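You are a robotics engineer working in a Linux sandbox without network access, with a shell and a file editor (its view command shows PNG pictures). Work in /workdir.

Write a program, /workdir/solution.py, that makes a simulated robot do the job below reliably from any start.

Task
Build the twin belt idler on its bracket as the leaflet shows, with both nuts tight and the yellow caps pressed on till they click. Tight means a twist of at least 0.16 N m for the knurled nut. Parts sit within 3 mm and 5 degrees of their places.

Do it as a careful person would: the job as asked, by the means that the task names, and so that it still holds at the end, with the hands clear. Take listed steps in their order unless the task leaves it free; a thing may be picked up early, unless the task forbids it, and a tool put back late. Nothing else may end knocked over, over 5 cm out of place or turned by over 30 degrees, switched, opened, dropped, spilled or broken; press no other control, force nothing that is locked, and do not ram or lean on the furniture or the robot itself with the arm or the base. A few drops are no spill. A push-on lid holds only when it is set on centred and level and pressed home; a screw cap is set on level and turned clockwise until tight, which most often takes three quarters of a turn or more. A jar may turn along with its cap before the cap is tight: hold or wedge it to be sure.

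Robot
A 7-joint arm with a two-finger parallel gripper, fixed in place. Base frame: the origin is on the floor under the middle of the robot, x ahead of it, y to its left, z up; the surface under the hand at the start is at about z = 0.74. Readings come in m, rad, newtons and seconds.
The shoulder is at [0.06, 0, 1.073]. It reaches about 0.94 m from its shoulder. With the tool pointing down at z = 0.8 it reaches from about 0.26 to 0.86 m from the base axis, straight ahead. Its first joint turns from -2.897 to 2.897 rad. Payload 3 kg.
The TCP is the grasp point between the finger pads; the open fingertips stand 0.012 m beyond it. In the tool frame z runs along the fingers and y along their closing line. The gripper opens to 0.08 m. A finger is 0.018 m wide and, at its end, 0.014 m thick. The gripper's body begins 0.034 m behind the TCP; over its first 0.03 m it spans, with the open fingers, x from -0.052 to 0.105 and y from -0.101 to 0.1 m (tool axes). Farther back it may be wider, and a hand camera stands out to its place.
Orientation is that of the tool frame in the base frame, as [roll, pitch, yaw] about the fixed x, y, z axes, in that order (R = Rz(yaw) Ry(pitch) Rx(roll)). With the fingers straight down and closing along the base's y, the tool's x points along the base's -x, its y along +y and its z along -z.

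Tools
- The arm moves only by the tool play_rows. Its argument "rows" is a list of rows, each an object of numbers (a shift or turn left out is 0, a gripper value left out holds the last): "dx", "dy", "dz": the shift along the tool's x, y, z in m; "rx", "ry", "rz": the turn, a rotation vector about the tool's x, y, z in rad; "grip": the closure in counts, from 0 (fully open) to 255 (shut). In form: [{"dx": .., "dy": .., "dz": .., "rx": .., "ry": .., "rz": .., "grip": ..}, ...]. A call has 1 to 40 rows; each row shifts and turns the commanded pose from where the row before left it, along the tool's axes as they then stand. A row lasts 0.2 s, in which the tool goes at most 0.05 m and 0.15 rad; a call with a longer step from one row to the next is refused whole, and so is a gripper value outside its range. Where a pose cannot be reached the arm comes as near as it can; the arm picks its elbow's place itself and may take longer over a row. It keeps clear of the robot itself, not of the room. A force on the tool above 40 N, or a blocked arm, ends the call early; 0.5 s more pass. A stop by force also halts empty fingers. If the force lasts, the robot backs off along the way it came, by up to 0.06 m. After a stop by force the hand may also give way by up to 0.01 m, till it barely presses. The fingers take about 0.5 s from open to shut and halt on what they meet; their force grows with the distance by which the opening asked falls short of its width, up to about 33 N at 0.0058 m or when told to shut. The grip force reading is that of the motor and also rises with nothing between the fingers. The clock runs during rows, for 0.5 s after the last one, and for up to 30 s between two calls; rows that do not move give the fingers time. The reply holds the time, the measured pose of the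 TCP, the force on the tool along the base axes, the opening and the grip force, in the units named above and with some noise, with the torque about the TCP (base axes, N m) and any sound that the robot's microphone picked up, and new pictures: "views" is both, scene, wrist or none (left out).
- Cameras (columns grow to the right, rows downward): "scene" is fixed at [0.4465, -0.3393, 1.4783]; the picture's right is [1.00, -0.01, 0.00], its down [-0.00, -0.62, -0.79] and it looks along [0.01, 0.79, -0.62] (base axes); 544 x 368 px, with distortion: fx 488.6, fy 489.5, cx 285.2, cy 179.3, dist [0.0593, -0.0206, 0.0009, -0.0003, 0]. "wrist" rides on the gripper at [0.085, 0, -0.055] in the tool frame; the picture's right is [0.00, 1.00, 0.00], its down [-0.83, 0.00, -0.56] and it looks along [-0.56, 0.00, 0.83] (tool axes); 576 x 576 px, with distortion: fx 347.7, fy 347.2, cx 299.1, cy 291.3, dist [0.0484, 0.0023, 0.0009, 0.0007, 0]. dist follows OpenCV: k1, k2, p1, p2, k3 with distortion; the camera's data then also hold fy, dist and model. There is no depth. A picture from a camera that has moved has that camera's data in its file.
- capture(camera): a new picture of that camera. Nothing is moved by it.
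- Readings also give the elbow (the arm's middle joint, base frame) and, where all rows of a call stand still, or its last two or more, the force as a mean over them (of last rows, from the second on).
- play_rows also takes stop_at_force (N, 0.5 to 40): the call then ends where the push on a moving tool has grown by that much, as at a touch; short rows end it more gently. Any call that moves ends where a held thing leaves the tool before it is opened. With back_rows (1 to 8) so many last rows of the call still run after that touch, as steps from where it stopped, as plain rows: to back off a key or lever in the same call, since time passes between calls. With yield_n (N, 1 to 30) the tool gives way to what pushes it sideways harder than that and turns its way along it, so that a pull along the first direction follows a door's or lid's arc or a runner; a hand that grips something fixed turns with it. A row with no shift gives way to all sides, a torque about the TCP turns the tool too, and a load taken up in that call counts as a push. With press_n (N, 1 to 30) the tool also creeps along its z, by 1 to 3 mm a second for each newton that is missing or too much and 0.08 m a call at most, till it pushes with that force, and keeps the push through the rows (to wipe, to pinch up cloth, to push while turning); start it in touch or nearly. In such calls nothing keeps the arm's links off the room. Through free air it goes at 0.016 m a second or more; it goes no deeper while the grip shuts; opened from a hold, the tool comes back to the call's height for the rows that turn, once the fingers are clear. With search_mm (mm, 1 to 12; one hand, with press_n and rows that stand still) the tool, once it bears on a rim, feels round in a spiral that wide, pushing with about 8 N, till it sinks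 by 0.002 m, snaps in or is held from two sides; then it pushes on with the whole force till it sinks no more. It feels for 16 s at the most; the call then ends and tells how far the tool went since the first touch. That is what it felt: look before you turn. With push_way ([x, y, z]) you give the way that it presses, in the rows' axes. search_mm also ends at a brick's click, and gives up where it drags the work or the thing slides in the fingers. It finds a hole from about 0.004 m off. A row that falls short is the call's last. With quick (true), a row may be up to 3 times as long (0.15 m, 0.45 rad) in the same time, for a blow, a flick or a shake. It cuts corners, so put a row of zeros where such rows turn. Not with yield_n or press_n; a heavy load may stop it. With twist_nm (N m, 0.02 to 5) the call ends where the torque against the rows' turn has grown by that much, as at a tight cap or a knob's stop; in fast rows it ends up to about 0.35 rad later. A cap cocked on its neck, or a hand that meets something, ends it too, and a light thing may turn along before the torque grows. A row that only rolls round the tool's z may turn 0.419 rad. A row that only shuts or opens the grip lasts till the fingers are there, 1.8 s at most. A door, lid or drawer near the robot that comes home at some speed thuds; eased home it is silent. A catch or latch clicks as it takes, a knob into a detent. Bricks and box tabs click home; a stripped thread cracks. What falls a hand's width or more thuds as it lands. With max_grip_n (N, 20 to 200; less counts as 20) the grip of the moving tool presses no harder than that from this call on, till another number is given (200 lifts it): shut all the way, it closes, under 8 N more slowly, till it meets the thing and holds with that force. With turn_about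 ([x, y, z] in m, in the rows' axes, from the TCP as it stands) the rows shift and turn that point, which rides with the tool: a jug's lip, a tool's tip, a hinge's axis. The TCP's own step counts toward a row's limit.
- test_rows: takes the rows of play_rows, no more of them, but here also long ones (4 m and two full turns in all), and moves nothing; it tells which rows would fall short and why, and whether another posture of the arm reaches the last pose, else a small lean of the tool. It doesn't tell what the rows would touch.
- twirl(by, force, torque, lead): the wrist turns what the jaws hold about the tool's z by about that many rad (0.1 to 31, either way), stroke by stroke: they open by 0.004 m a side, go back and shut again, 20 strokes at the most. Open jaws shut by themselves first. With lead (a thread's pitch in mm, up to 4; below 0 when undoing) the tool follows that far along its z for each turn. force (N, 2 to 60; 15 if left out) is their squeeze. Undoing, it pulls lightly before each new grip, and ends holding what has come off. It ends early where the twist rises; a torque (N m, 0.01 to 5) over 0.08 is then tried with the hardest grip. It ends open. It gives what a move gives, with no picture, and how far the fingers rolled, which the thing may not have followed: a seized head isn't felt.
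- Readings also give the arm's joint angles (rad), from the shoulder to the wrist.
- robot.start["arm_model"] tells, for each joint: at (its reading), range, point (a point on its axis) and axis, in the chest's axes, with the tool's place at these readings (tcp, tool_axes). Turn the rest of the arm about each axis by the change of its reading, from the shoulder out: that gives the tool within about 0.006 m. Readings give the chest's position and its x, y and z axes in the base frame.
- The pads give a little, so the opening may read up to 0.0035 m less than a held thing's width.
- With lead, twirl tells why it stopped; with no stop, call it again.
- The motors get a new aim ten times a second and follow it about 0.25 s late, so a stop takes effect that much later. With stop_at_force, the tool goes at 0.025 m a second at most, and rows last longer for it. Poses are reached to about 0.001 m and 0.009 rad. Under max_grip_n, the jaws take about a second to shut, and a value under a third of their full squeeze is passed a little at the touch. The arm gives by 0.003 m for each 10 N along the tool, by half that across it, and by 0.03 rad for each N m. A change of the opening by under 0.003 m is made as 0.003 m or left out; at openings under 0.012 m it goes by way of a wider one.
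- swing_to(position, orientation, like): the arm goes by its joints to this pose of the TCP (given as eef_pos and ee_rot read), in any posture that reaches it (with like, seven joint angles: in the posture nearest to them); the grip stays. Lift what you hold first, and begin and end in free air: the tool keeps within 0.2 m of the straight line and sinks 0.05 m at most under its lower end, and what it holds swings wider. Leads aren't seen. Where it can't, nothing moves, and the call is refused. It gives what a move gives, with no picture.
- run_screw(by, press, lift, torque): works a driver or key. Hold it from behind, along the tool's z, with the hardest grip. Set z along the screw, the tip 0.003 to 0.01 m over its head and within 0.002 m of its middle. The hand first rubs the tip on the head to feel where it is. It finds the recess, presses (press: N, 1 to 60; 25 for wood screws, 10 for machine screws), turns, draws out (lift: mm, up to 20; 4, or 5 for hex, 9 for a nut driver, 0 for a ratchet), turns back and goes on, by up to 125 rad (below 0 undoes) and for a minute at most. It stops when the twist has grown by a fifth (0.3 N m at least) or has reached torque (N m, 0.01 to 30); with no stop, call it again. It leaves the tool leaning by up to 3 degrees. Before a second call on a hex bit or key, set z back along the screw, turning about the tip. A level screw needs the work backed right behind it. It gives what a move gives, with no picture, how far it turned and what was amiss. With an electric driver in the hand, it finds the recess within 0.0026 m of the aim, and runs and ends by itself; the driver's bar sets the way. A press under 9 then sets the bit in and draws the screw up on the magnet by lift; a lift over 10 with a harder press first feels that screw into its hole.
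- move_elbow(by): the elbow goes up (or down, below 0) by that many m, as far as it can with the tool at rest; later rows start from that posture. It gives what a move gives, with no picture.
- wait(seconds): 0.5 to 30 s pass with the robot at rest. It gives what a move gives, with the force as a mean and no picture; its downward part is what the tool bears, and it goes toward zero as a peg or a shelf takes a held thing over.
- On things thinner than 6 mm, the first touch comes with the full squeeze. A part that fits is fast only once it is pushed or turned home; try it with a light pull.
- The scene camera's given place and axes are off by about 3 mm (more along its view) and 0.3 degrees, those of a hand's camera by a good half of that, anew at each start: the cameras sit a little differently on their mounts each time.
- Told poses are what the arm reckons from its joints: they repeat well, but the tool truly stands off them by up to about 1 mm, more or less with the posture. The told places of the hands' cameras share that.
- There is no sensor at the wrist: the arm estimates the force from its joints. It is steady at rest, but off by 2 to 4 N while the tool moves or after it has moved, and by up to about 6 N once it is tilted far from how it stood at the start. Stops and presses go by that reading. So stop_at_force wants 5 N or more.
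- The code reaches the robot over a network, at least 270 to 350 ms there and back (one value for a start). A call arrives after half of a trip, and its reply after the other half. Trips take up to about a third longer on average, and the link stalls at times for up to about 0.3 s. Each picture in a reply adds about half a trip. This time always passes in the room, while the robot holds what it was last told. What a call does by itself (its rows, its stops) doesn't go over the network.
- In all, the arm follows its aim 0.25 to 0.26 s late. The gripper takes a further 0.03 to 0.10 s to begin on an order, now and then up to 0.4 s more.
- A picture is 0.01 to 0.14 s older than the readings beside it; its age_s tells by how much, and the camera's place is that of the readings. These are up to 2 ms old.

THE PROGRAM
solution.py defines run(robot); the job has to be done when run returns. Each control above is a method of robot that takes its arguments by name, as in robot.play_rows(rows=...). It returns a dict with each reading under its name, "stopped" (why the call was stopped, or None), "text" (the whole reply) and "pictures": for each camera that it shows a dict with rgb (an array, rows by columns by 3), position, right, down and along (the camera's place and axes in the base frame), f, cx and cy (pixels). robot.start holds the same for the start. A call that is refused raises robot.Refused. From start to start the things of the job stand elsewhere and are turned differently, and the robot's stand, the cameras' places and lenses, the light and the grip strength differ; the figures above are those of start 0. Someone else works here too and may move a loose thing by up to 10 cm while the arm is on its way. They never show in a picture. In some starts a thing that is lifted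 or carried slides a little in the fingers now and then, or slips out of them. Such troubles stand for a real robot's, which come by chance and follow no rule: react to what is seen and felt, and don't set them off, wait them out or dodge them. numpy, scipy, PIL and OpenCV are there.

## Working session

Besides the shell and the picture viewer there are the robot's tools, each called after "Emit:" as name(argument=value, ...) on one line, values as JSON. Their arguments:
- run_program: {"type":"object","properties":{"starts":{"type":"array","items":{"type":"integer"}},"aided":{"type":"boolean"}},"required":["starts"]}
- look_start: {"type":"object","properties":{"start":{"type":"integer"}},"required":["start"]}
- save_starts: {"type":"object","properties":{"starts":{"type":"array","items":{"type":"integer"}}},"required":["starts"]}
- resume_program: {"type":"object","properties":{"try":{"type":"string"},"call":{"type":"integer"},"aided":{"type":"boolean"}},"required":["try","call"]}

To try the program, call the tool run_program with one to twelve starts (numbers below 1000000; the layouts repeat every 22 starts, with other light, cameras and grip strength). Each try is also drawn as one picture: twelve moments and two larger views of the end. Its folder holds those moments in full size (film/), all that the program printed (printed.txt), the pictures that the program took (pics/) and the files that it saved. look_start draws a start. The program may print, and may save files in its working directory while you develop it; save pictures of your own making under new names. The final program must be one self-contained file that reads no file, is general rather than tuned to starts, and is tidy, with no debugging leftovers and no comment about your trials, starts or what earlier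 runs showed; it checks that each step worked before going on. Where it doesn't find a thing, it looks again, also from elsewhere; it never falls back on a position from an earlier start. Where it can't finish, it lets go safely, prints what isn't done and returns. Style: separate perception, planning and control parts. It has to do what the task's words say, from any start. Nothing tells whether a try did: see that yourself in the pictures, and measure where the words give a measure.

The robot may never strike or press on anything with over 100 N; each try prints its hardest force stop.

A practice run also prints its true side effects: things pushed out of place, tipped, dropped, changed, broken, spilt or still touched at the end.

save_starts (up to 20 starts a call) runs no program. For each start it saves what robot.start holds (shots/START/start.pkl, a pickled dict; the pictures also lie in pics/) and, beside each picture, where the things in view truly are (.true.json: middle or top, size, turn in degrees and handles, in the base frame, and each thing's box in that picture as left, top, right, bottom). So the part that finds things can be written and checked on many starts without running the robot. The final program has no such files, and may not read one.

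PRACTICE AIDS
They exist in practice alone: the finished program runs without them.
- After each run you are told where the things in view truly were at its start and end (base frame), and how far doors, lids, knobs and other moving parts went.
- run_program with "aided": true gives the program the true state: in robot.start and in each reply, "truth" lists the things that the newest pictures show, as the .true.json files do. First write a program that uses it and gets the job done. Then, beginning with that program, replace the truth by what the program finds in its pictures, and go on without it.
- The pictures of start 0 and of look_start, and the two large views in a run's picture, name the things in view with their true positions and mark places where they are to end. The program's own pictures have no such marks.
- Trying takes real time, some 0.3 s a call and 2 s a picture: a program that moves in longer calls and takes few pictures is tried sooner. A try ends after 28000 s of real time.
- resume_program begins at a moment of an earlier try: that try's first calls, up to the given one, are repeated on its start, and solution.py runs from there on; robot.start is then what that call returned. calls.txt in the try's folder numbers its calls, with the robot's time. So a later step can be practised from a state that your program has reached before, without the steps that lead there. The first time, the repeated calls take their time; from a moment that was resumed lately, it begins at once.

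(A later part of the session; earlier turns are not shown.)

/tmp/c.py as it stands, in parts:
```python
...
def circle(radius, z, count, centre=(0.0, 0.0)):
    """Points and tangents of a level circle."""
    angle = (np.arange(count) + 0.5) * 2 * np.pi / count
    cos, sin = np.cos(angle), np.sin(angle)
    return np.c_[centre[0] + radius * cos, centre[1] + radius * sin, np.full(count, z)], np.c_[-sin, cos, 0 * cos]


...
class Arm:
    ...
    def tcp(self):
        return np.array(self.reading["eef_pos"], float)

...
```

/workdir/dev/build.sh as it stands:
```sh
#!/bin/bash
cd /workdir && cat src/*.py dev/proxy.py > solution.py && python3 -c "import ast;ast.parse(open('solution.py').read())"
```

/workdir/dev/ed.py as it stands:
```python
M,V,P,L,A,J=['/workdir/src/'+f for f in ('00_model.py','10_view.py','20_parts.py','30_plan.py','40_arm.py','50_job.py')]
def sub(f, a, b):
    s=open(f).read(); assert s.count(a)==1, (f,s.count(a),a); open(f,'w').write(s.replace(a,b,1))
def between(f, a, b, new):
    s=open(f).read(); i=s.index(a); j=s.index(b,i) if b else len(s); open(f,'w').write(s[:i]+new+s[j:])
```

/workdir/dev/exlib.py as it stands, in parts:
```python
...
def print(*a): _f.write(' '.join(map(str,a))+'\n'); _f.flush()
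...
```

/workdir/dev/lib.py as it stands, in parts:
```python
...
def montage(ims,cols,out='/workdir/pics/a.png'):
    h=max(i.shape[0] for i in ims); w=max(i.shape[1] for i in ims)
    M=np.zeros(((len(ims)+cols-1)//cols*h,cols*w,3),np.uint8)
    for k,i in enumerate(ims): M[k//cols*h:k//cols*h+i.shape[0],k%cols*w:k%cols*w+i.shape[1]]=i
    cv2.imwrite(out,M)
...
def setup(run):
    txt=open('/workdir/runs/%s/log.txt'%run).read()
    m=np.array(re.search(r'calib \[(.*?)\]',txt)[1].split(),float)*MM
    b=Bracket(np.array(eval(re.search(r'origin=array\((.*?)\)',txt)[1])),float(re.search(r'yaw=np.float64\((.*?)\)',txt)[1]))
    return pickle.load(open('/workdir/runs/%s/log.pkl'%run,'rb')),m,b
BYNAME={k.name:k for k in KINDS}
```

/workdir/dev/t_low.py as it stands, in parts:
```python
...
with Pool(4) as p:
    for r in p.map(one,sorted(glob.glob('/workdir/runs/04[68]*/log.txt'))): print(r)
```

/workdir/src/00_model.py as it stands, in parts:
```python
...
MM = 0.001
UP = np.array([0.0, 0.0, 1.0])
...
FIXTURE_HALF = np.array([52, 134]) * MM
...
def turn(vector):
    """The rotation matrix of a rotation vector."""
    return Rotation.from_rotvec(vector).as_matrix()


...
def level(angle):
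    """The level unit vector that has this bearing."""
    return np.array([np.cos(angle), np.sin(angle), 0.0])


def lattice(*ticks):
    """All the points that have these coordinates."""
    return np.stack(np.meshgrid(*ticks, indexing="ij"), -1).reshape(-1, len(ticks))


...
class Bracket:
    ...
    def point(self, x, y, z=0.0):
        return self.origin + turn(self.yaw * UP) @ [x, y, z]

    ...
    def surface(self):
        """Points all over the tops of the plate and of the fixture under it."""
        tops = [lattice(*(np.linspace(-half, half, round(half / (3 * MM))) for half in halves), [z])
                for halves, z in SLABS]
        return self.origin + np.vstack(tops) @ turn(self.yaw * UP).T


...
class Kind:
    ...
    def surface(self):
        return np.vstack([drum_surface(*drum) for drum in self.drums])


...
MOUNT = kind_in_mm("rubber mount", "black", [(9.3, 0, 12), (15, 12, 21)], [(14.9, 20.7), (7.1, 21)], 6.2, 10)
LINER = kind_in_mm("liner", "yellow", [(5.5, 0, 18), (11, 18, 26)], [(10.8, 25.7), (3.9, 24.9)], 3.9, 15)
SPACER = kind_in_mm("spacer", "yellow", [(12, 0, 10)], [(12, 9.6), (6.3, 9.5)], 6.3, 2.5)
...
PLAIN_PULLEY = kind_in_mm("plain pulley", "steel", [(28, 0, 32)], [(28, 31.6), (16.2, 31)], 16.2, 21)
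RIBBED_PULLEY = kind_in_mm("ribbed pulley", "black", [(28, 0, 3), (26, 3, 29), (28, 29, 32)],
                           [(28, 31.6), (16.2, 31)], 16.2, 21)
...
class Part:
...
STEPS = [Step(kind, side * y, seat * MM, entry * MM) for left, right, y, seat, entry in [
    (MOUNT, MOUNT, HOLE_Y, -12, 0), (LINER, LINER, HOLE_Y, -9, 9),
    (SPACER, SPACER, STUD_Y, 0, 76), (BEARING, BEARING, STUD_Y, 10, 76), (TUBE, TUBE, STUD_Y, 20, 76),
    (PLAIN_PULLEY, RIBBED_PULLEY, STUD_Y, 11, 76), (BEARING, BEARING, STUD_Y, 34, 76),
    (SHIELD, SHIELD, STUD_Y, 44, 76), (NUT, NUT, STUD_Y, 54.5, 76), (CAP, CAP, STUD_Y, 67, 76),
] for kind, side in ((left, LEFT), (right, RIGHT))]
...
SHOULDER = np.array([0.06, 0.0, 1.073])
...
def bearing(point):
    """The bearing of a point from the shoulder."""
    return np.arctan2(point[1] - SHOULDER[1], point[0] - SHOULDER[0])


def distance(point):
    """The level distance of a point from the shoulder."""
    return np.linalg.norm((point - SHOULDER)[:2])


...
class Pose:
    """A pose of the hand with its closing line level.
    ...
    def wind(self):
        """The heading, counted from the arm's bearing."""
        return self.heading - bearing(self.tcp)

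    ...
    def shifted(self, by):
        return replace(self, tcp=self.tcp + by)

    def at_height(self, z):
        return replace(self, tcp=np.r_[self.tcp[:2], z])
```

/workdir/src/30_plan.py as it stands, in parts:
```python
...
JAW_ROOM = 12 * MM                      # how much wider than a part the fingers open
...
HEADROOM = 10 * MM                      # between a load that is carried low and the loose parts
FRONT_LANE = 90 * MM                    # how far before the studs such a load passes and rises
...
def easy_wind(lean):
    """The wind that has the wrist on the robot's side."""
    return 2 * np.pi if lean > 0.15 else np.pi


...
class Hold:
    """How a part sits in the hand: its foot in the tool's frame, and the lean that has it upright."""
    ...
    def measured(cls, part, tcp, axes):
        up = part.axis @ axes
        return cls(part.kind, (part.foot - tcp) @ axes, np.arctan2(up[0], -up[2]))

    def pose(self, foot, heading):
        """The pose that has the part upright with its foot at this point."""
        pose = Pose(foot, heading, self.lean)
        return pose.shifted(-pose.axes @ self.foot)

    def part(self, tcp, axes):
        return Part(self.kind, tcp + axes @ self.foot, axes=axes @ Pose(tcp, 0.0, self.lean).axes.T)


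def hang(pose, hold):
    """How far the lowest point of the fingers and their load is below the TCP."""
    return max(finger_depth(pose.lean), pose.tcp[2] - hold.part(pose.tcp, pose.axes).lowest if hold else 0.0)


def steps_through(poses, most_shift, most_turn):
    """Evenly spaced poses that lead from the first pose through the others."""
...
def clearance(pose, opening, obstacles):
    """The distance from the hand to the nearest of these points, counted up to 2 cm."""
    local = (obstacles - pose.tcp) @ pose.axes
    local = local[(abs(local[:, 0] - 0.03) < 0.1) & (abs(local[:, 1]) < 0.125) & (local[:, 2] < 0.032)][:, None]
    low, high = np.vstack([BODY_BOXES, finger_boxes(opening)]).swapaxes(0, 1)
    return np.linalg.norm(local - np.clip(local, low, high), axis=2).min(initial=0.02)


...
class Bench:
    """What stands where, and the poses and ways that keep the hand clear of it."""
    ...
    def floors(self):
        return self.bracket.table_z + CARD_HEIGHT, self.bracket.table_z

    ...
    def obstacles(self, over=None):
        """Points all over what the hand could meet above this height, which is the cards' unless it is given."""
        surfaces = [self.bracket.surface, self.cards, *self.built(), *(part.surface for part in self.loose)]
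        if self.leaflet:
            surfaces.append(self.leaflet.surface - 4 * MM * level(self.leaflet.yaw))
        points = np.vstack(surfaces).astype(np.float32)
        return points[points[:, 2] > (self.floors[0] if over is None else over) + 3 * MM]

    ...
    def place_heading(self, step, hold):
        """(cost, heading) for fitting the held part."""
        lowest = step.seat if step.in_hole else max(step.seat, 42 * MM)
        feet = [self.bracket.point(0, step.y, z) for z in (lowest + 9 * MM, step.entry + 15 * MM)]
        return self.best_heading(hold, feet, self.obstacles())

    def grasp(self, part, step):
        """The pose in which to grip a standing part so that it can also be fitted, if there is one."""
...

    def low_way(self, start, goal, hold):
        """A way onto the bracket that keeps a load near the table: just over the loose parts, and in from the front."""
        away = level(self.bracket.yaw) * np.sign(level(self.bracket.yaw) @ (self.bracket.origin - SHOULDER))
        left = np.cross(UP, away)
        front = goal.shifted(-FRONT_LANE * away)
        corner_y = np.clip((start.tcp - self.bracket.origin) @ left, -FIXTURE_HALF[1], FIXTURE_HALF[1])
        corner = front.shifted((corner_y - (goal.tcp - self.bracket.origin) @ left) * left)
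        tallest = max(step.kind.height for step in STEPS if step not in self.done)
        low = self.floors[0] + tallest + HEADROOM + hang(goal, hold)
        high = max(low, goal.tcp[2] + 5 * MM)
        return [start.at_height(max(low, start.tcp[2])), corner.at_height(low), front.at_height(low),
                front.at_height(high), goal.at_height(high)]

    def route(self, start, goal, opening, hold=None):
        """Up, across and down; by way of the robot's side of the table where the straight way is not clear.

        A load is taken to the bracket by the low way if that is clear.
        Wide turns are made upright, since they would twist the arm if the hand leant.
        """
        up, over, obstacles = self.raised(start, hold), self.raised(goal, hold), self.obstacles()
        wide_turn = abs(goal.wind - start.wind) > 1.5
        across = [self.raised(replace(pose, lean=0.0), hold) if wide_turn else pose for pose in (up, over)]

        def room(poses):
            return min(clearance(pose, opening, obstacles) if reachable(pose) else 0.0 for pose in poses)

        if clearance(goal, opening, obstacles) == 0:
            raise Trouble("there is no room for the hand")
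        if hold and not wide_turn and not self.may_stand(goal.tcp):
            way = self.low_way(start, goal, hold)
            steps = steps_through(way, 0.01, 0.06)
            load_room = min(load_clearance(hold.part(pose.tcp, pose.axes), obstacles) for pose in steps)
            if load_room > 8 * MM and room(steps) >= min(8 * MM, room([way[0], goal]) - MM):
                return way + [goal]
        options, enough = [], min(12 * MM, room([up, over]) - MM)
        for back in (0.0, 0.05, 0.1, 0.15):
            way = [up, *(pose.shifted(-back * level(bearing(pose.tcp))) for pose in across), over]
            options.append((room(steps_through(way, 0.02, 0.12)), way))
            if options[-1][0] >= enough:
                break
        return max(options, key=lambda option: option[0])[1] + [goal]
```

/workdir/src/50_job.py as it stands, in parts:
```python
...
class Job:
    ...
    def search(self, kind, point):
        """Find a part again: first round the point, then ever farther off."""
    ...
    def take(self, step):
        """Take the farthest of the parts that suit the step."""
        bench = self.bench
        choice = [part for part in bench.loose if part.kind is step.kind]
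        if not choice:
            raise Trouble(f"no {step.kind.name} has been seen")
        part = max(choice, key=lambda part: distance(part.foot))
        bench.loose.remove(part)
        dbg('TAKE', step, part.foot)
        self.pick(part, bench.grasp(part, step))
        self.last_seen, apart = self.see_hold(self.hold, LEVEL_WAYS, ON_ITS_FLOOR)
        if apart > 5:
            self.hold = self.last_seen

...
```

```bash
cd /workdir && python3 dev/falls.py | grep "^050"; for s in 518 547 558 514 524 221; do echo == $s; grep -v "^  #\|^hover\|^lower\|^refit\|^TWIST\|^hold\|^SEAT\|^INSERT\|^TAKE\|^calib\|^survey" runs/050_start$s/log.txt | cut -c1-170; done; grep -c "left the tool" runs/050*/log.txt; grep -h "thud" runs/050*/log.txt | cut -c1-200 | head
```

```text
050_start213 left bearing         from [-57, 269] -> ([-68, 209, -3], 0.48, 0.65)
050_start309 right bearing        from [-55, 229] -> ([-89, -45, -17], 0.0, 0.92)
050_start514 left spacer          from [-81, 413] -> ([-75, 282, -9], 0.0, 0.76)
050_start514 left bearing         from [-28, 419] -> ([-92, 42, -17], 0.0, 0.92)
050_start514 right nut            from [-88, -223] -> ([-88, -156, -16], 0.0, 0.93)
050_start518 right tube           from [-116, 180] -> ([-85, 79, -15], 0.0, 0.87)
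050_start518 right nut            from [-118, -191] -> ([-111, -168, -8], 0.0, 0.76)
050_start518 left cap             from [-150, -371] -> ([-97, -153, -16], 0.0, 0.81)
050_start518 left cap             from [-97, -153] -> ([-170, 83, -14], 0.0, 0.84)
050_start529 right tube           from [-137, 230] -> ([-77, 1, -16], 0.0, 0.81)
050_start541 left bearing         from [-37, 260] -> ([-54, 220, -3], 0.44, 0.71)
050_start545 left bearing         from [-87, 401] -> ([-127, 58, -17], 0.0, 0.88)
050_start547 right spacer         from [-168, 293] -> ([-94, 4, -17], 0.0, 0.94)
050_start547 right cap            from [-141, -313] -> ([-129, -165, -6], 3.11, 0.94)
050_start558 right shield         from [-12, -226] -> ([-29, -207, -9], 0.0, 0.79)
050_start558 left nut             from [-79, -286] -> ([-85, -245, 0], 0.64, 0.71)
== 518
RELAX [0.768, -0.204, 0.014, 2.295, 0.0, 1.047, -0.002]
SLID
TROUBLE the tube slipped out of the fingers
ROUND tube [0.4083 0.5114 0.7409] (array([0.3724, 0.5545, 0.7479]), 'tilt 0.00 score 0.87')
ROUND tube [0.3724 0.5545 0.7409] (array([0.3723, 0.5546, 0.7476]), 'tilt 0.00 score 0.84')
OVER right bearing [-0.1168 -0.1928  5.51  ] 0.91
OVER right bearing [-0.0231 -0.1452 -0.515 ] 0.90
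TROUBLE the nut slipped out of the fingers
ROUND nut [0.5166 0.4021 0.7409] (array([0.5276, 0.3606, 0.7545]), 'tilt 0.00 score 0.76')
TROUBLE the cap slipped out of the fingers
ROUND cap [0.4851 0.4336 0.7409] (array([0.5271, 0.3812, 0.7473]), 'tilt 0.00 score 0.81')
ROUND cap [0.5271 0.3812 0.7409] (array([0.5268, 0.3811, 0.7478]), 'tilt 0.00 score 0.80')
TROUBLE the cap slipped out of the fingers
OVER left cap [-0.22    0.2456 -1.2575] 0.00
ROUND cap [0.4741 0.5414 0.7409] (array([0.3089, 0.4974, 0.7485]), 'tilt 0.00 score 0.84')
ROUND cap [0.3089 0.4974 0.7409] (array([0.309 , 0.4973, 0.7486]), 'tilt 0.00 score 0.84')
SLID
CAP 16 {'snap', 'thud', 'None'} 67.1
CAP 16 {'snap', 'None'} 67.1
== 547
TROUBLE the spacer slipped out of the fingers
OVER right spacer [-0.2314 -0.07   -2.3023] 0.00
ROUND spacer [0.4853 0.4972 0.7402] (array([0.4177, 0.4951, 0.7456]), 'tilt 0.00 score 0.94')
ROUND spacer [0.4177 0.4951 0.7402] (array([0.4178, 0.495 , 0.7457]), 'tilt 0.00 score 0.93')
OVER right bearing [0.0972 0.1432 5.9465] 0.88
OVER right bearing [ 0.082   0.2014 -0.4032] 0.88
CAP 16 {'None', 'snap'} 67.0
TROUBLE the cap slipped out of the fingers
ROUND cap [0.5056 0.4129 0.7402] (array([0.5129, 0.3512, 0.7559]), 'tilt 3.11 score 0.94')
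ROUND cap [0.5129 0.3512 0.7402] (array([0.5127, 0.3512, 0.7561]), 'tilt 3.11 score 0.93')
RESCUE
PARK Pose(tcp=array([0.356 , 0.4794, 0.7556]), heading=np.float64(4.159333274596252), lean=np.float64(-0.5)) -2.209559718118864
ROUND cap [0.3559 0.4796 0.7402] (array([0.3605, 0.4832, 0.7501]), 'tilt 1.48 score 0.88')
RESCUE
PARK Pose(tcp=array([0.356 , 0.4794, 0.7589]), heading=np.float64(4.159333274596252), lean=np.float64(-0.5)) -0.86449369853767
ROUND cap [0.3558 0.4793 0.7402] (array([0.3567, 0.4799, 0.7484]), 'tilt 0.00 score 0.91')
SLID
CAP 16 {'None', 'snap'} 67.0
== 558
RELAX [-0.091, -0.201, 0.026, 2.292, 0.002, 1.051, 0.002]
SLID
OVER left bearing [ 0.1918 -0.4048  5.7899] 0.80
OVER left bearing [ 0.2745 -0.3552 -0.402 ] 0.79
OVER right bearing [ 0.1114 -0.4341  5.6619] 0.91
OVER right bearing [ 0.2961 -0.4923 -0.615 ] 0.90
TROUBLE the shield slipped out of the fingers
ROUND shield [ 0.677  -0.1166  0.7405] (array([ 0.7105, -0.1573,  0.753 ]), 'tilt 0.00 score 0.78')
ROUND shield [ 0.7105 -0.1573  0.7405] (array([ 0.7103, -0.1571,  0.7531]), 'tilt 0.00 score 0.79')
TROUBLE the nut slipped out of the fingers
ROUND nut [ 0.6518 -0.1201  0.7405] (array([ 0.6545, -0.195 ,  0.7626]), 'tilt 0.63 score 0.64')
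ROUND nut [ 0.6545 -0.195   0.7405] (array([ 0.6544, -0.1949,  0.7628]), 'tilt 0.64 score 0.71')
RESCUE
PARK Pose(tcp=array([0.5814, 0.1459, 0.755 ]), heading=np.float64(6.5559701822547), lean=np.float64(0.27122905983092455)) 0.27122905983092455
ROUND nut [0.5819 0.1463 0.7405] (array([0.5869, 0.1469, 0.7464]), 'tilt 0.00 score 0.91')
CAP 16 {'snap', 'None'} 66.7
CAP 16 {'snap', 'None'} 66.6
== 514
RELAX [-0.127, -0.202, 0.059, 2.293, 0.017, 1.047, -0.01]
TROUBLE the spacer is no longer where it was
ROUND spacer [0.6285 0.4754 0.7393] (array([0.6572, 0.4628, 0.7525]), 'tilt 0.00 score 0.91')
TROUBLE the spacer slipped out of the fingers
ROUND spacer [0.6522 0.2998 0.7393] (array([0.664 , 0.3321, 0.7525]), 'tilt 0.00 score 0.76')
TROUBLE the bearing slipped out of the fingers
OVER left bearing [-0.071   0.0337 -2.2027] 0.00
ROUND bearing [0.7104 0.0921 0.7393] (array([0.6472, 0.0917, 0.7439]), 'tilt 0.00 score 0.91')
ROUND bearing [0.6472 0.0917 0.7393] (array([0.647 , 0.0917, 0.7444]), 'tilt 0.00 score 0.92')
SLID
TROUBLE the nut slipped out of the fingers
ROUND nut [ 0.6499 -0.0512  0.7393] (array([ 0.6516, -0.1057,  0.7457]), 'tilt 0.00 score 0.93')
ROUND nut [ 0.6516 -0.1057  0.7393] (array([ 0.6516, -0.1057,  0.7457]), 'tilt 0.00 score 0.92')
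CAP 16 {'None', 'snap'} 67.7
CAP 16 {'None', 'snap'} 67.5
== 524
TROUBLE the rubber mount is no longer where it was
ROUND rubber mount [0.2878 0.7328 0.7403] (array([0.2538, 0.7735, 0.7579]), 'tilt 0.00 score 0.82')
ROUND rubber mount [0.2538 0.7735 0.7403] (array([0.2539, 0.7733, 0.7579]), 'tilt 0.00 score 0.80')
RELAX [0.757, -0.201, 0.026, 2.292, 0.003, 1.052, 0.002]
SLID
SLID
OVER left bearing [0.2257 0.3869 5.259 ] 0.73
OVER left bearing [ 0.1251  0.2281 -0.4999] 0.76
OVER right bearing [ 0.3246 -0.1631  5.6951] 0.91
OVER right bearing [ 0.3796 -0.0638 -0.5028] 0.90
CAP 16 {'snap', 'None'} 67.0
CAP 16 {'snap', 'None'} 67.2
== 221
TROUBLE the tube is no longer where it was
ROUND tube [0.2295 0.6259 0.7403] (array([0.1787, 0.6844, 0.7549]), 'tilt 0.00 score 0.64')
ROUND tube [0.1787 0.6844 0.7403] (array([0.179 , 0.6834, 0.7556]), 'tilt 0.00 score 0.67')
OVER right bearing [0.1547 0.1915 5.367 ] 0.90
OVER right bearing [ 0.0706  0.1027 -0.2983] 0.90
CAP 16 {'None', 'snap'} 66.9
CAP 16 {'None', 'snap'} 66.9
runs/050_start213/log.txt:2
runs/050_start221/log.txt:1
runs/050_start309/log.txt:2
runs/050_start514/log.txt:7
runs/050_start518/log.txt:8
runs/050_start524/log.txt:1
runs/050_start529/log.txt:3
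runs/050_start541/log.txt:2
runs/050_start544/log.txt:1
runs/050_start545/log.txt:2
runs/050_start547/log.txt:3
runs/050_start558/log.txt:3
  #310 t882/1599 30 {'views': 'wrist'} [0.4889, 0.4947, 0.8789] F [2.2, -1.3, 0.8] T -0.08 q7 -2.379 w 0.0 14.1 ['heard: thud', 'stopped in row 16: the held thing left the tool; the commanded pose is 
CAP 16 {'snap', 'thud', 'None'} 67.1
  #74 t218/275 20 {'views': 'wrist'} [0.4321, 0.5634, 0.8698] F [2.4, -1.1, -1.2] T -0.01 q7 -0.122 w 0.0 17.8 ['heard: thud', 'stopped in row 16: the held thing left the tool; the commanded pose is n
```

```bash
cd /workdir && cat > dev/e62.py <<'E'
from ed import *
sub(J,'''"""Take the farthest of the parts that suit the step."""''','''"""Of the parts that suit the step, take the one nearest to the bracket: it need not pass over the others."""''')
sub(J,'''part = max(choice, key=lambda part: distance(part.foot))''','''part = min(choice, key=lambda part: np.linalg.norm(part.foot - bench.bracket.origin))''')
E
cd dev && python3 e62.py && cat > t_order.py <<'E'
from lib import *
from numpy import array
from multiprocessing import Pool
def one(a):
    f,near=a
    txt=open(f).read()
    b=Bracket(np.array(eval(re.search(r'origin=array\((.*?)\)',txt)[1])),float(re.search(r'yaw=np.float64\((.*?)\)',txt)[1]))
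    l=[x for x in txt.split('\n') if x.startswith('survey')][-1]
    i=l.index(" [('"); leaf=eval(l[7:i]); parts=eval(l[i:])
    B=Bench(b,leaf); B.loose=[Part(BYNAME[n],np.array(p)) for n,p,_ in parts]; out=[]
    for s in STEPS:
        c=[p for p in B.loose if p.kind is s.kind]
        p=min(c,key=lambda p:np.linalg.norm(p.foot-b.origin)) if near else max(c,key=lambda p:distance(p.foot)); B.loose.remove(p); P=B.grasp(p,s); h=Hold.measured(p,P.tcp,P.axes)
        hd=B.place_heading(s,h)[1]; G=h.pose(b.point(0,s.y,s.entry+12*MM),hd)
        w=B.route(P,G,s.kind.width,h); st=steps_through(w[:3],.002,9)
        over=2*sum(any(np.linalg.norm((q.tcp-o.foot)[:2])<o.kind.radius+s.kind.radius for o in B.loose) for q in st)
        out.append((h.lean,abs(P.wind-easy_wind(h.lean)),clearance(P,s.kind.width+JAW_ROOM,B.obstacles())*1e3,len(w)==6,over)); B.done.append(s)
    return out
F=sorted(glob.glob('/workdir/runs/04[68]*/log.txt'))
with Pool(4) as p:
    for near in (0,1):
        R=np.array(p.map(one,[(f,near) for f in F]),float)
        print('near',near); print('max lean',R[...,0].max(0)); print('min lean',R[...,0].min(0)); print('max swing',R[...,1].max(0)); print('min clear',R[...,2].min(0).round()); print('low',R[...,3].mean(0)); print('over',R[...,4].mean(0).round())
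E
python3 t_order.py
```

```text
near 0
max lean [0.6  0.6  0.6  0.6  0.   0.   0.4  0.25 0.   0.   0.25 0.25 0.   0.   0.   0.   0.   0.   0.   0.  ]
min lean [0.6 0.6 0.6 0.6 0.  0.  0.  0.  0.  0.  0.  0.  0.  0.  0.  0.  0.  0.  0.  0. ]
max swing [0.  0.  0.1 0.  0.  0.  0.  0.  0.  0.  0.  0.  0.  0.  0.  0.  0.  0.  0.  0. ]
min clear [19. 20.  7. 13. 12. 12.  8.  7. 11. 20.  8. 20.  8. 17. 20. 20. 10. 11. 11. 20.]
low [1. 1. 1. 1. 1. 1. 1. 1. 1. 1. 1. 1. 1. 1. 1. 1. 1. 1. 1. 1.]
over [ 69.  33. 113. 108.  83.  51. 125.  84.  17.   0.  47. 103.  37.   0.  79.  13.  32.   0.  32.   0.]
near 1
max lean [0.6  0.6  0.6  0.6  0.   0.   0.   0.   0.   0.   0.25 0.25 0.25 0.4  0.   0.   0.   0.   0.   0.  ]
min lean [0.6 0.6 0.6 0.6 0.  0.  0.  0.  0.  0.  0.  0.  0.  0.  0.  0.  0.  0.  0.  0. ]
max swing [0.  0.  0.  0.1 0.  0.  0.  0.  0.  0.  0.  0.  0.  0.  0.  0.  0.  0.  0.  0. ]
min clear [20. 20.  8.  7. 12. 20.  8.  8. 11. 20.  8. 20.  8. 20. 20. 20. 10. 11. 10. 20.]
low [1. 1. 1. 1. 1. 1. 1. 1. 1. 1. 1. 1. 1. 1. 1. 1. 1. 1. 1. 1.]
over [ 33.  60. 107. 114.  51.  45.   0.   2.   0.   0.  47. 103.   0.   0.   7.  28.   0.   0.   0.   0.]
```

```bash
cd /workdir && cp src/30_plan.py /tmp/30_plan_nobypass.py && cat > dev/e63.py <<'E'
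from ed import *
sub(L,'''    def low_way(self, start, goal, hold):''','''    def bypass(self, start, end, kind):
        """The pose between two others by way of which a load has not far to go and few loose parts to pass over."""
        choice, cost = start.tcp + lattice(*[np.linspace(-0.15, 0.15, 31)] * 2, [0.0]), 0.0
        for tip in (start.tcp, end.tcp):
            way = np.linspace(tip[:2], choice[:, :2], 40)
            toll = np.ones(way.shape[:2])
            for part in self.loose:
                toll += 5 * np.clip(1 - np.linalg.norm(way - part.foot[:2], axis=2) / (kind.radius + part.kind.radius), 0, 0.5)
            cost += np.linalg.norm(way[-1] - way[0], axis=1) * toll.mean(0)
        return replace(start, tcp=choice[np.argmin(cost)])

    def low_way(self, start, goal, hold):''')
sub(L,'''        return [start.at_height(max(low, start.tcp[2])), corner.at_height(low), front.at_height(low),
                front.at_height(high), goal.at_height(high)]''','''        across = [pose.at_height(low) for pose in (self.bypass(start, corner, hold.kind), corner, front)]
        return [start.at_height(max(low, start.tcp[2])), *across, front.at_height(high), goal.at_height(high)]''')
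E
cd dev && python3 e63.py && sed -i 's/w\[:3\]/w[:4]/; s/len(w)==6/len(w)==7/; s/for near in (0,1)/for near in (1,)/' t_order.py && python3 t_order.py
```

```text
near 1
max lean [0.6  0.6  0.6  0.6  0.   0.   0.   0.   0.   0.   0.25 0.25 0.25 0.4  0.   0.   0.   0.   0.   0.  ]
min lean [0.6 0.6 0.6 0.6 0.  0.  0.  0.  0.  0.  0.  0.  0.  0.  0.  0.  0.  0.  0.  0. ]
max swing [0.  0.  0.  0.1 0.  0.  0.  0.  0.  0.  0.  0.  0.  0.  0.  0.  0.  0.  0.  0. ]
min clear [20. 20.  8.  7. 12. 20.  8.  8. 11. 20.  8. 20.  8. 20. 20. 20. 10. 11. 10. 20.]
low [1. 1. 1. 1. 1. 1. 1. 1. 1. 1. 1. 1. 1. 1. 1. 1. 1. 1. 1. 1.]
over [ 3.  4. 27. 54.  3.  2.  0.  0.  0.  0.  1.  9.  0.  0.  1.  2.  0.  0.  0.  0.]
```

```bash
cd /workdir/dev && cat > v10.py <<'E'
from lib import *
from numpy import array
ims=[]
for f in sorted(glob.glob('/workdir/runs/048*/log.txt'))[:9]:
    txt=open(f).read()
    b=Bracket(np.array(eval(re.search(r'origin=array\((.*?)\)',txt)[1])),float(re.search(r'yaw=np.float64\((.*?)\)',txt)[1]))
    l=[x for x in txt.split('\n') if x.startswith('survey')][-1]
    i=l.index(" [('"); leaf=eval(l[7:i]); parts=eval(l[i:])
    B=Bench(b,leaf); B.loose=[Part(BYNAME[n],np.array(p)) for n,p,_ in parts]
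    im=np.full((270,540,3),255,np.uint8)
    def px(p):
        q=(p-b.origin)@turn(b.yaw*UP)*550; return (int(270-q[1]),int(130-q[0]))
    for p in B.loose: cv2.circle(im,px(p.foot),int(p.kind.radius*550),(150,150,150),-1)
    for p in b.surface: cv2.circle(im,px(p),1,(0,0,200),-1)
    for p in leaf.surface[leaf.surface[:,2]<.75]: cv2.circle(im,px(p),1,(0,0,0),-1)
    for k,s in enumerate(STEPS):
        c=[p for p in B.loose if p.kind is s.kind]
        p=min(c,key=lambda p:np.linalg.norm(p.foot-b.origin)); B.loose.remove(p); P=B.grasp(p,s); h=Hold.measured(p,P.tcp,P.axes)
        hd=B.place_heading(s,h)[1]; G=h.pose(b.point(0,s.y,s.entry+12*MM),hd)
        w=B.route(P,G,s.kind.width,h)
        col={MOUNT:(0,0,0),LINER:(0,160,255),SPACER:(0,160,0),PLAIN_PULLEY:(255,0,0),RIBBED_PULLEY:(255,0,0)}.get(s.kind,(230,200,230))
        cv2.polylines(im,[np.array([px(q.tcp) for q in w])],False,col,1,cv2.LINE_AA); B.done.append(s)
    im[-1]=0; im[:,-1]=0; ims.append(im)
montage(ims,3)
E
python3 v10.py
```

```text
(no output)
```

View /workdir/pics/a.png

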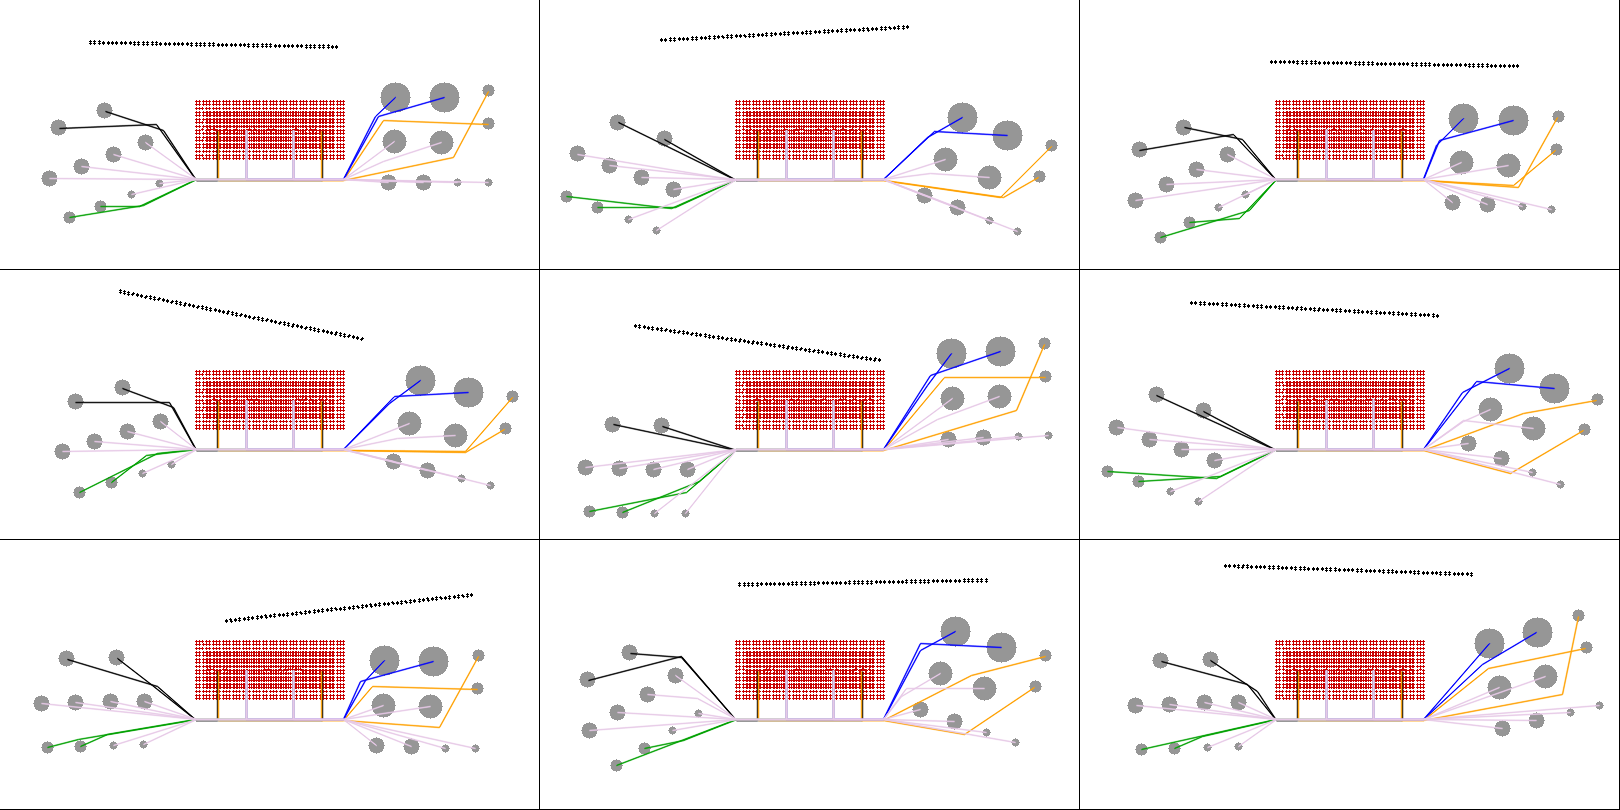

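```bash
cd /workdir && cat > dev/e64.py <<'E'
from ed import *
import re
s=open(L).read()
a=s.index('    def bypass('); b=s.index('    def route(')
s=s[:a]+'''    def bypass(self, start, end, kind):
        """The point by way of which a load gets from start to end over the fewest loose parts, and yet soon."""
        choice, cost = start + lattice(*[np.linspace(-0.15, 0.15, 31)] * 2, [0.0]), 0.0
        for tip in (start, end):
            way = np.linspace(tip[:2], choice[:, :2], 60)
            toll = np.ones(way.shape[:2])
            for part in self.loose:
                near = np.linalg.norm(way - part.foot[:2], axis=2) < kind.radius + part.kind.radius + 4 * MM
                toll += near * part.kind.height / (5 * MM)
            cost += np.linalg.norm(way[-1] - way[0], axis=1) * toll.mean(0)
        return choice[np.argmin(cost)]

    def low_way(self, start, goal, hold):
        """A way onto the bracket that keeps a load low: past the loose parts, along the front, and only then up."""
        origin, away = self.bracket.origin, level(self.bracket.yaw)
        away *= np.sign(away @ (origin - SHOULDER))
        left, front = np.cross(UP, away), goal.shifted(-FRONT_LANE * away)
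        corner_y = np.clip((start.tcp - origin) @ left, -FIXTURE_HALF[1], FIXTURE_HALF[1])
        corner = origin - FRONT_LANE * away + corner_y * left
        tallest = max(step.kind.height for step in STEPS if step not in self.done)
        low = self.floors[0] + tallest + HEADROOM + hang(goal, hold)
        high = max(low, goal.tcp[2] + 5 * MM)
        across = start.swung_to(self.bypass(start.tcp, corner, hold.kind)), goal.swung_to(corner), front
        return [start.at_height(max(low, start.tcp[2])), *(pose.at_height(low) for pose in across),
                front.at_height(high), goal.at_height(high)]

'''+s[b:]
open(L,'w').write(s)
sub(M,'''    def at_height(self, z):''','''    def swung_to(self, tcp):
        """The pose at another point, with the same wind."""
        return Pose(tcp, bearing(tcp) + self.wind, self.lean)

    def at_height(self, z):''')
E
cd dev && python3 e64.py && python3 t_order.py && python3 v10.py && awk 'length>120' ../src/*.py | grep -v "dbg(" ; ./build.sh
```

```text
near 1
max lean [0.6  0.6  0.6  0.6  0.   0.   0.   0.   0.   0.   0.25 0.25 0.25 0.4  0.   0.   0.   0.   0.   0.  ]
min lean [0.6 0.6 0.6 0.6 0.  0.  0.  0.  0.  0.  0.  0.  0.  0.  0.  0.  0.  0.  0.  0. ]
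max swing [0.  0.  0.  0.1 0.  0.  0.  0.  0.  0.  0.  0.  0.  0.  0.  0.  0.  0.  0.  0. ]
min clear [20. 20.  8.  7. 12. 20.  8.  8. 11. 20.  8. 20.  8. 20. 20. 20. 10. 11. 10. 20.]
low [1.   1.   0.92 1.   1.   1.   1.   1.   1.   1.   1.   1.   1.   1.   1.   1.   1.   1.   1.   1.  ]
over [ 0.  0. 27. 25.  0.  0.  0.  0.  0.  0.  0.  0.  0.  0.  0.  0.  0.  0.  0.  0.]
```

View /workdir/pics/a.png

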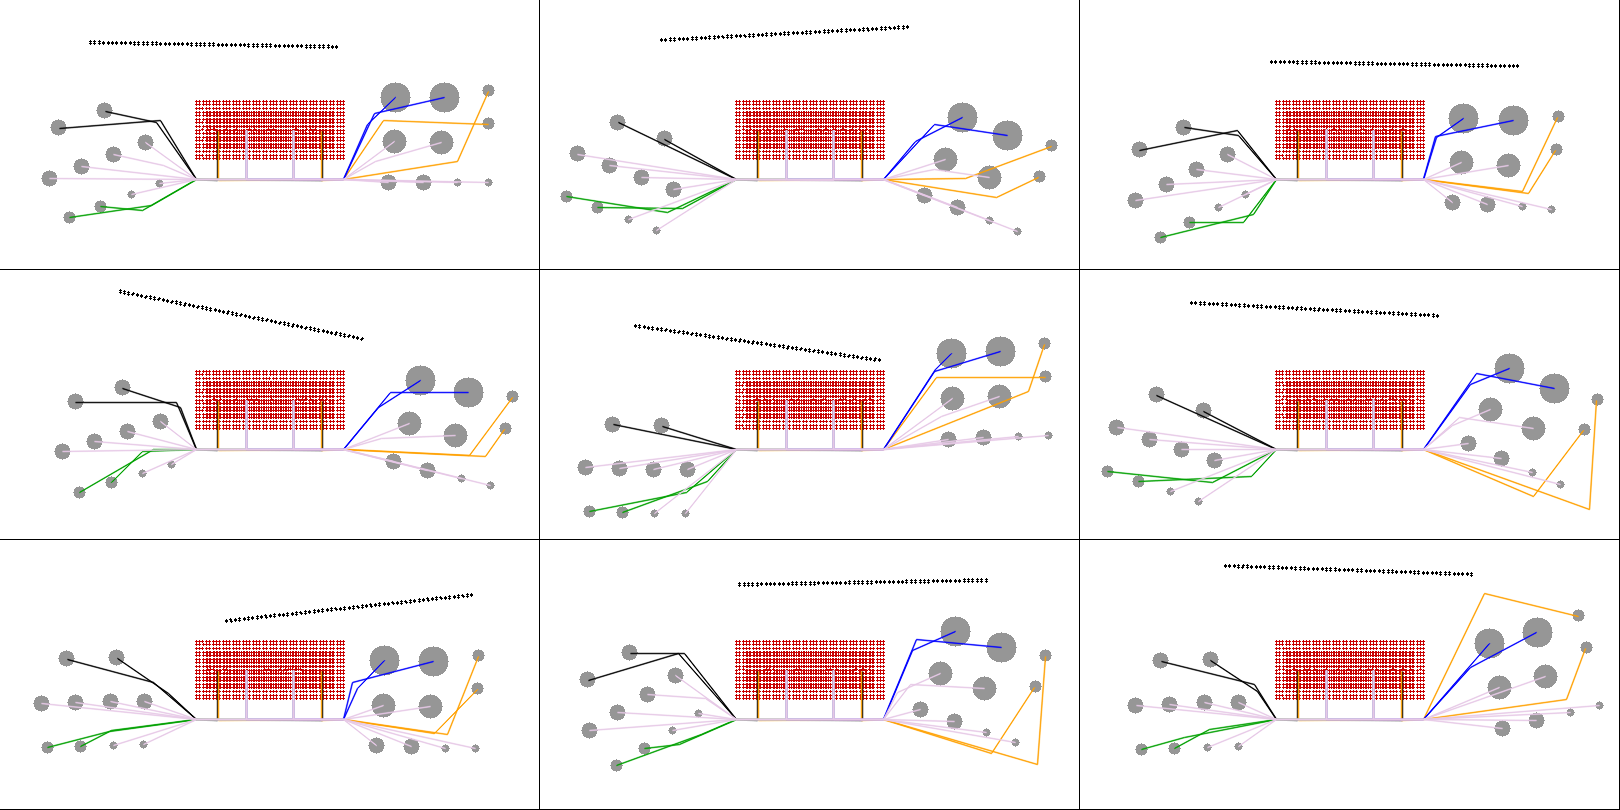

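```bash
cd /workdir && cat > dev/e65.py <<'E'
from ed import *
sub(L,'''        choice, cost = start + lattice(*[np.linspace(-0.15, 0.15, 31)] * 2, [0.0]), 0.0
''','''        nearer = lattice(np.linspace(-0.12, 0, 13), np.linspace(-0.12, 0.12, 25), [0.0])
        choice, cost = start + nearer @ turn(bearing(start) * UP).T, 0.0
''')
sub(L,"part.kind.height / (5 * MM)","part.kind.height / (8 * MM)")
E
cd dev && python3 e65.py && python3 t_order.py | tail -2 && python3 v10.py && awk 'length>120' ../src/*.py | grep -v "dbg(" ; ./build.sh
```

```text
low [1. 1. 1. 1. 1. 1. 1. 1. 1. 1. 1. 1. 1. 1. 1. 1. 1. 1. 1. 1.]
over [ 0. 23. 45. 62.  3.  6.  0.  0.  0.  0.  0.  8.  0.  0.  0.  0.  0.  0.  0.  0.]
```

View /workdir/pics/a.png

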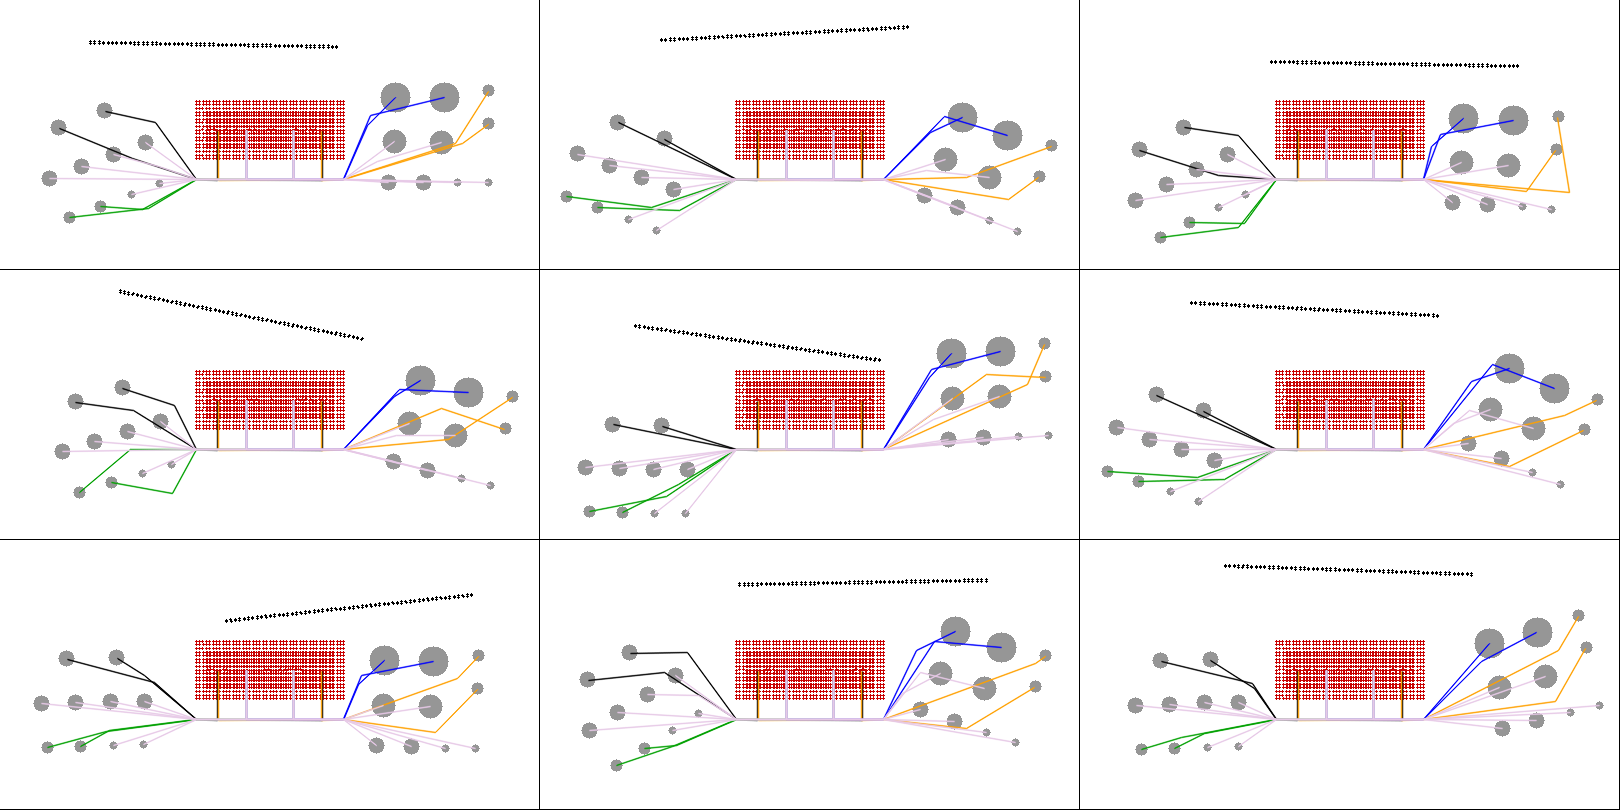

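```bash
cd /workdir && cat > dev/e66.py <<'E'
from ed import *
sub(L,"np.linspace(-0.12, 0, 13), np.linspace(-0.12, 0.12, 25)","np.linspace(-0.15, 0, 16), np.linspace(-0.18, 0.18, 37)")
sub(L,'''                near = np.linalg.norm(way - part.foot[:2], axis=2) < kind.radius + part.kind.radius + 4 * MM
                toll += near * part.kind.height / (8 * MM)
''','''                apart = np.linalg.norm(way - part.foot[:2], axis=2) / (kind.radius + part.kind.radius + 5 * MM)
                toll += np.maximum(1 - apart, 0) * part.kind.height / (2 * MM)
''')
E
cd dev && python3 e66.py && python3 t_order.py | tail -2 && python3 v10.py && awk 'length>120' ../src/*.py | grep -v "dbg(" ; ./build.sh
```

```text
low [1. 1. 1. 1. 1. 1. 1. 1. 1. 1. 1. 1. 1. 1. 1. 1. 1. 1. 1. 1.]
over [ 0.  0. 12. 40.  0.  0.  0.  0.  0.  0.  0.  0.  0.  0.  0.  0.  0.  0.  0.  0.]
```

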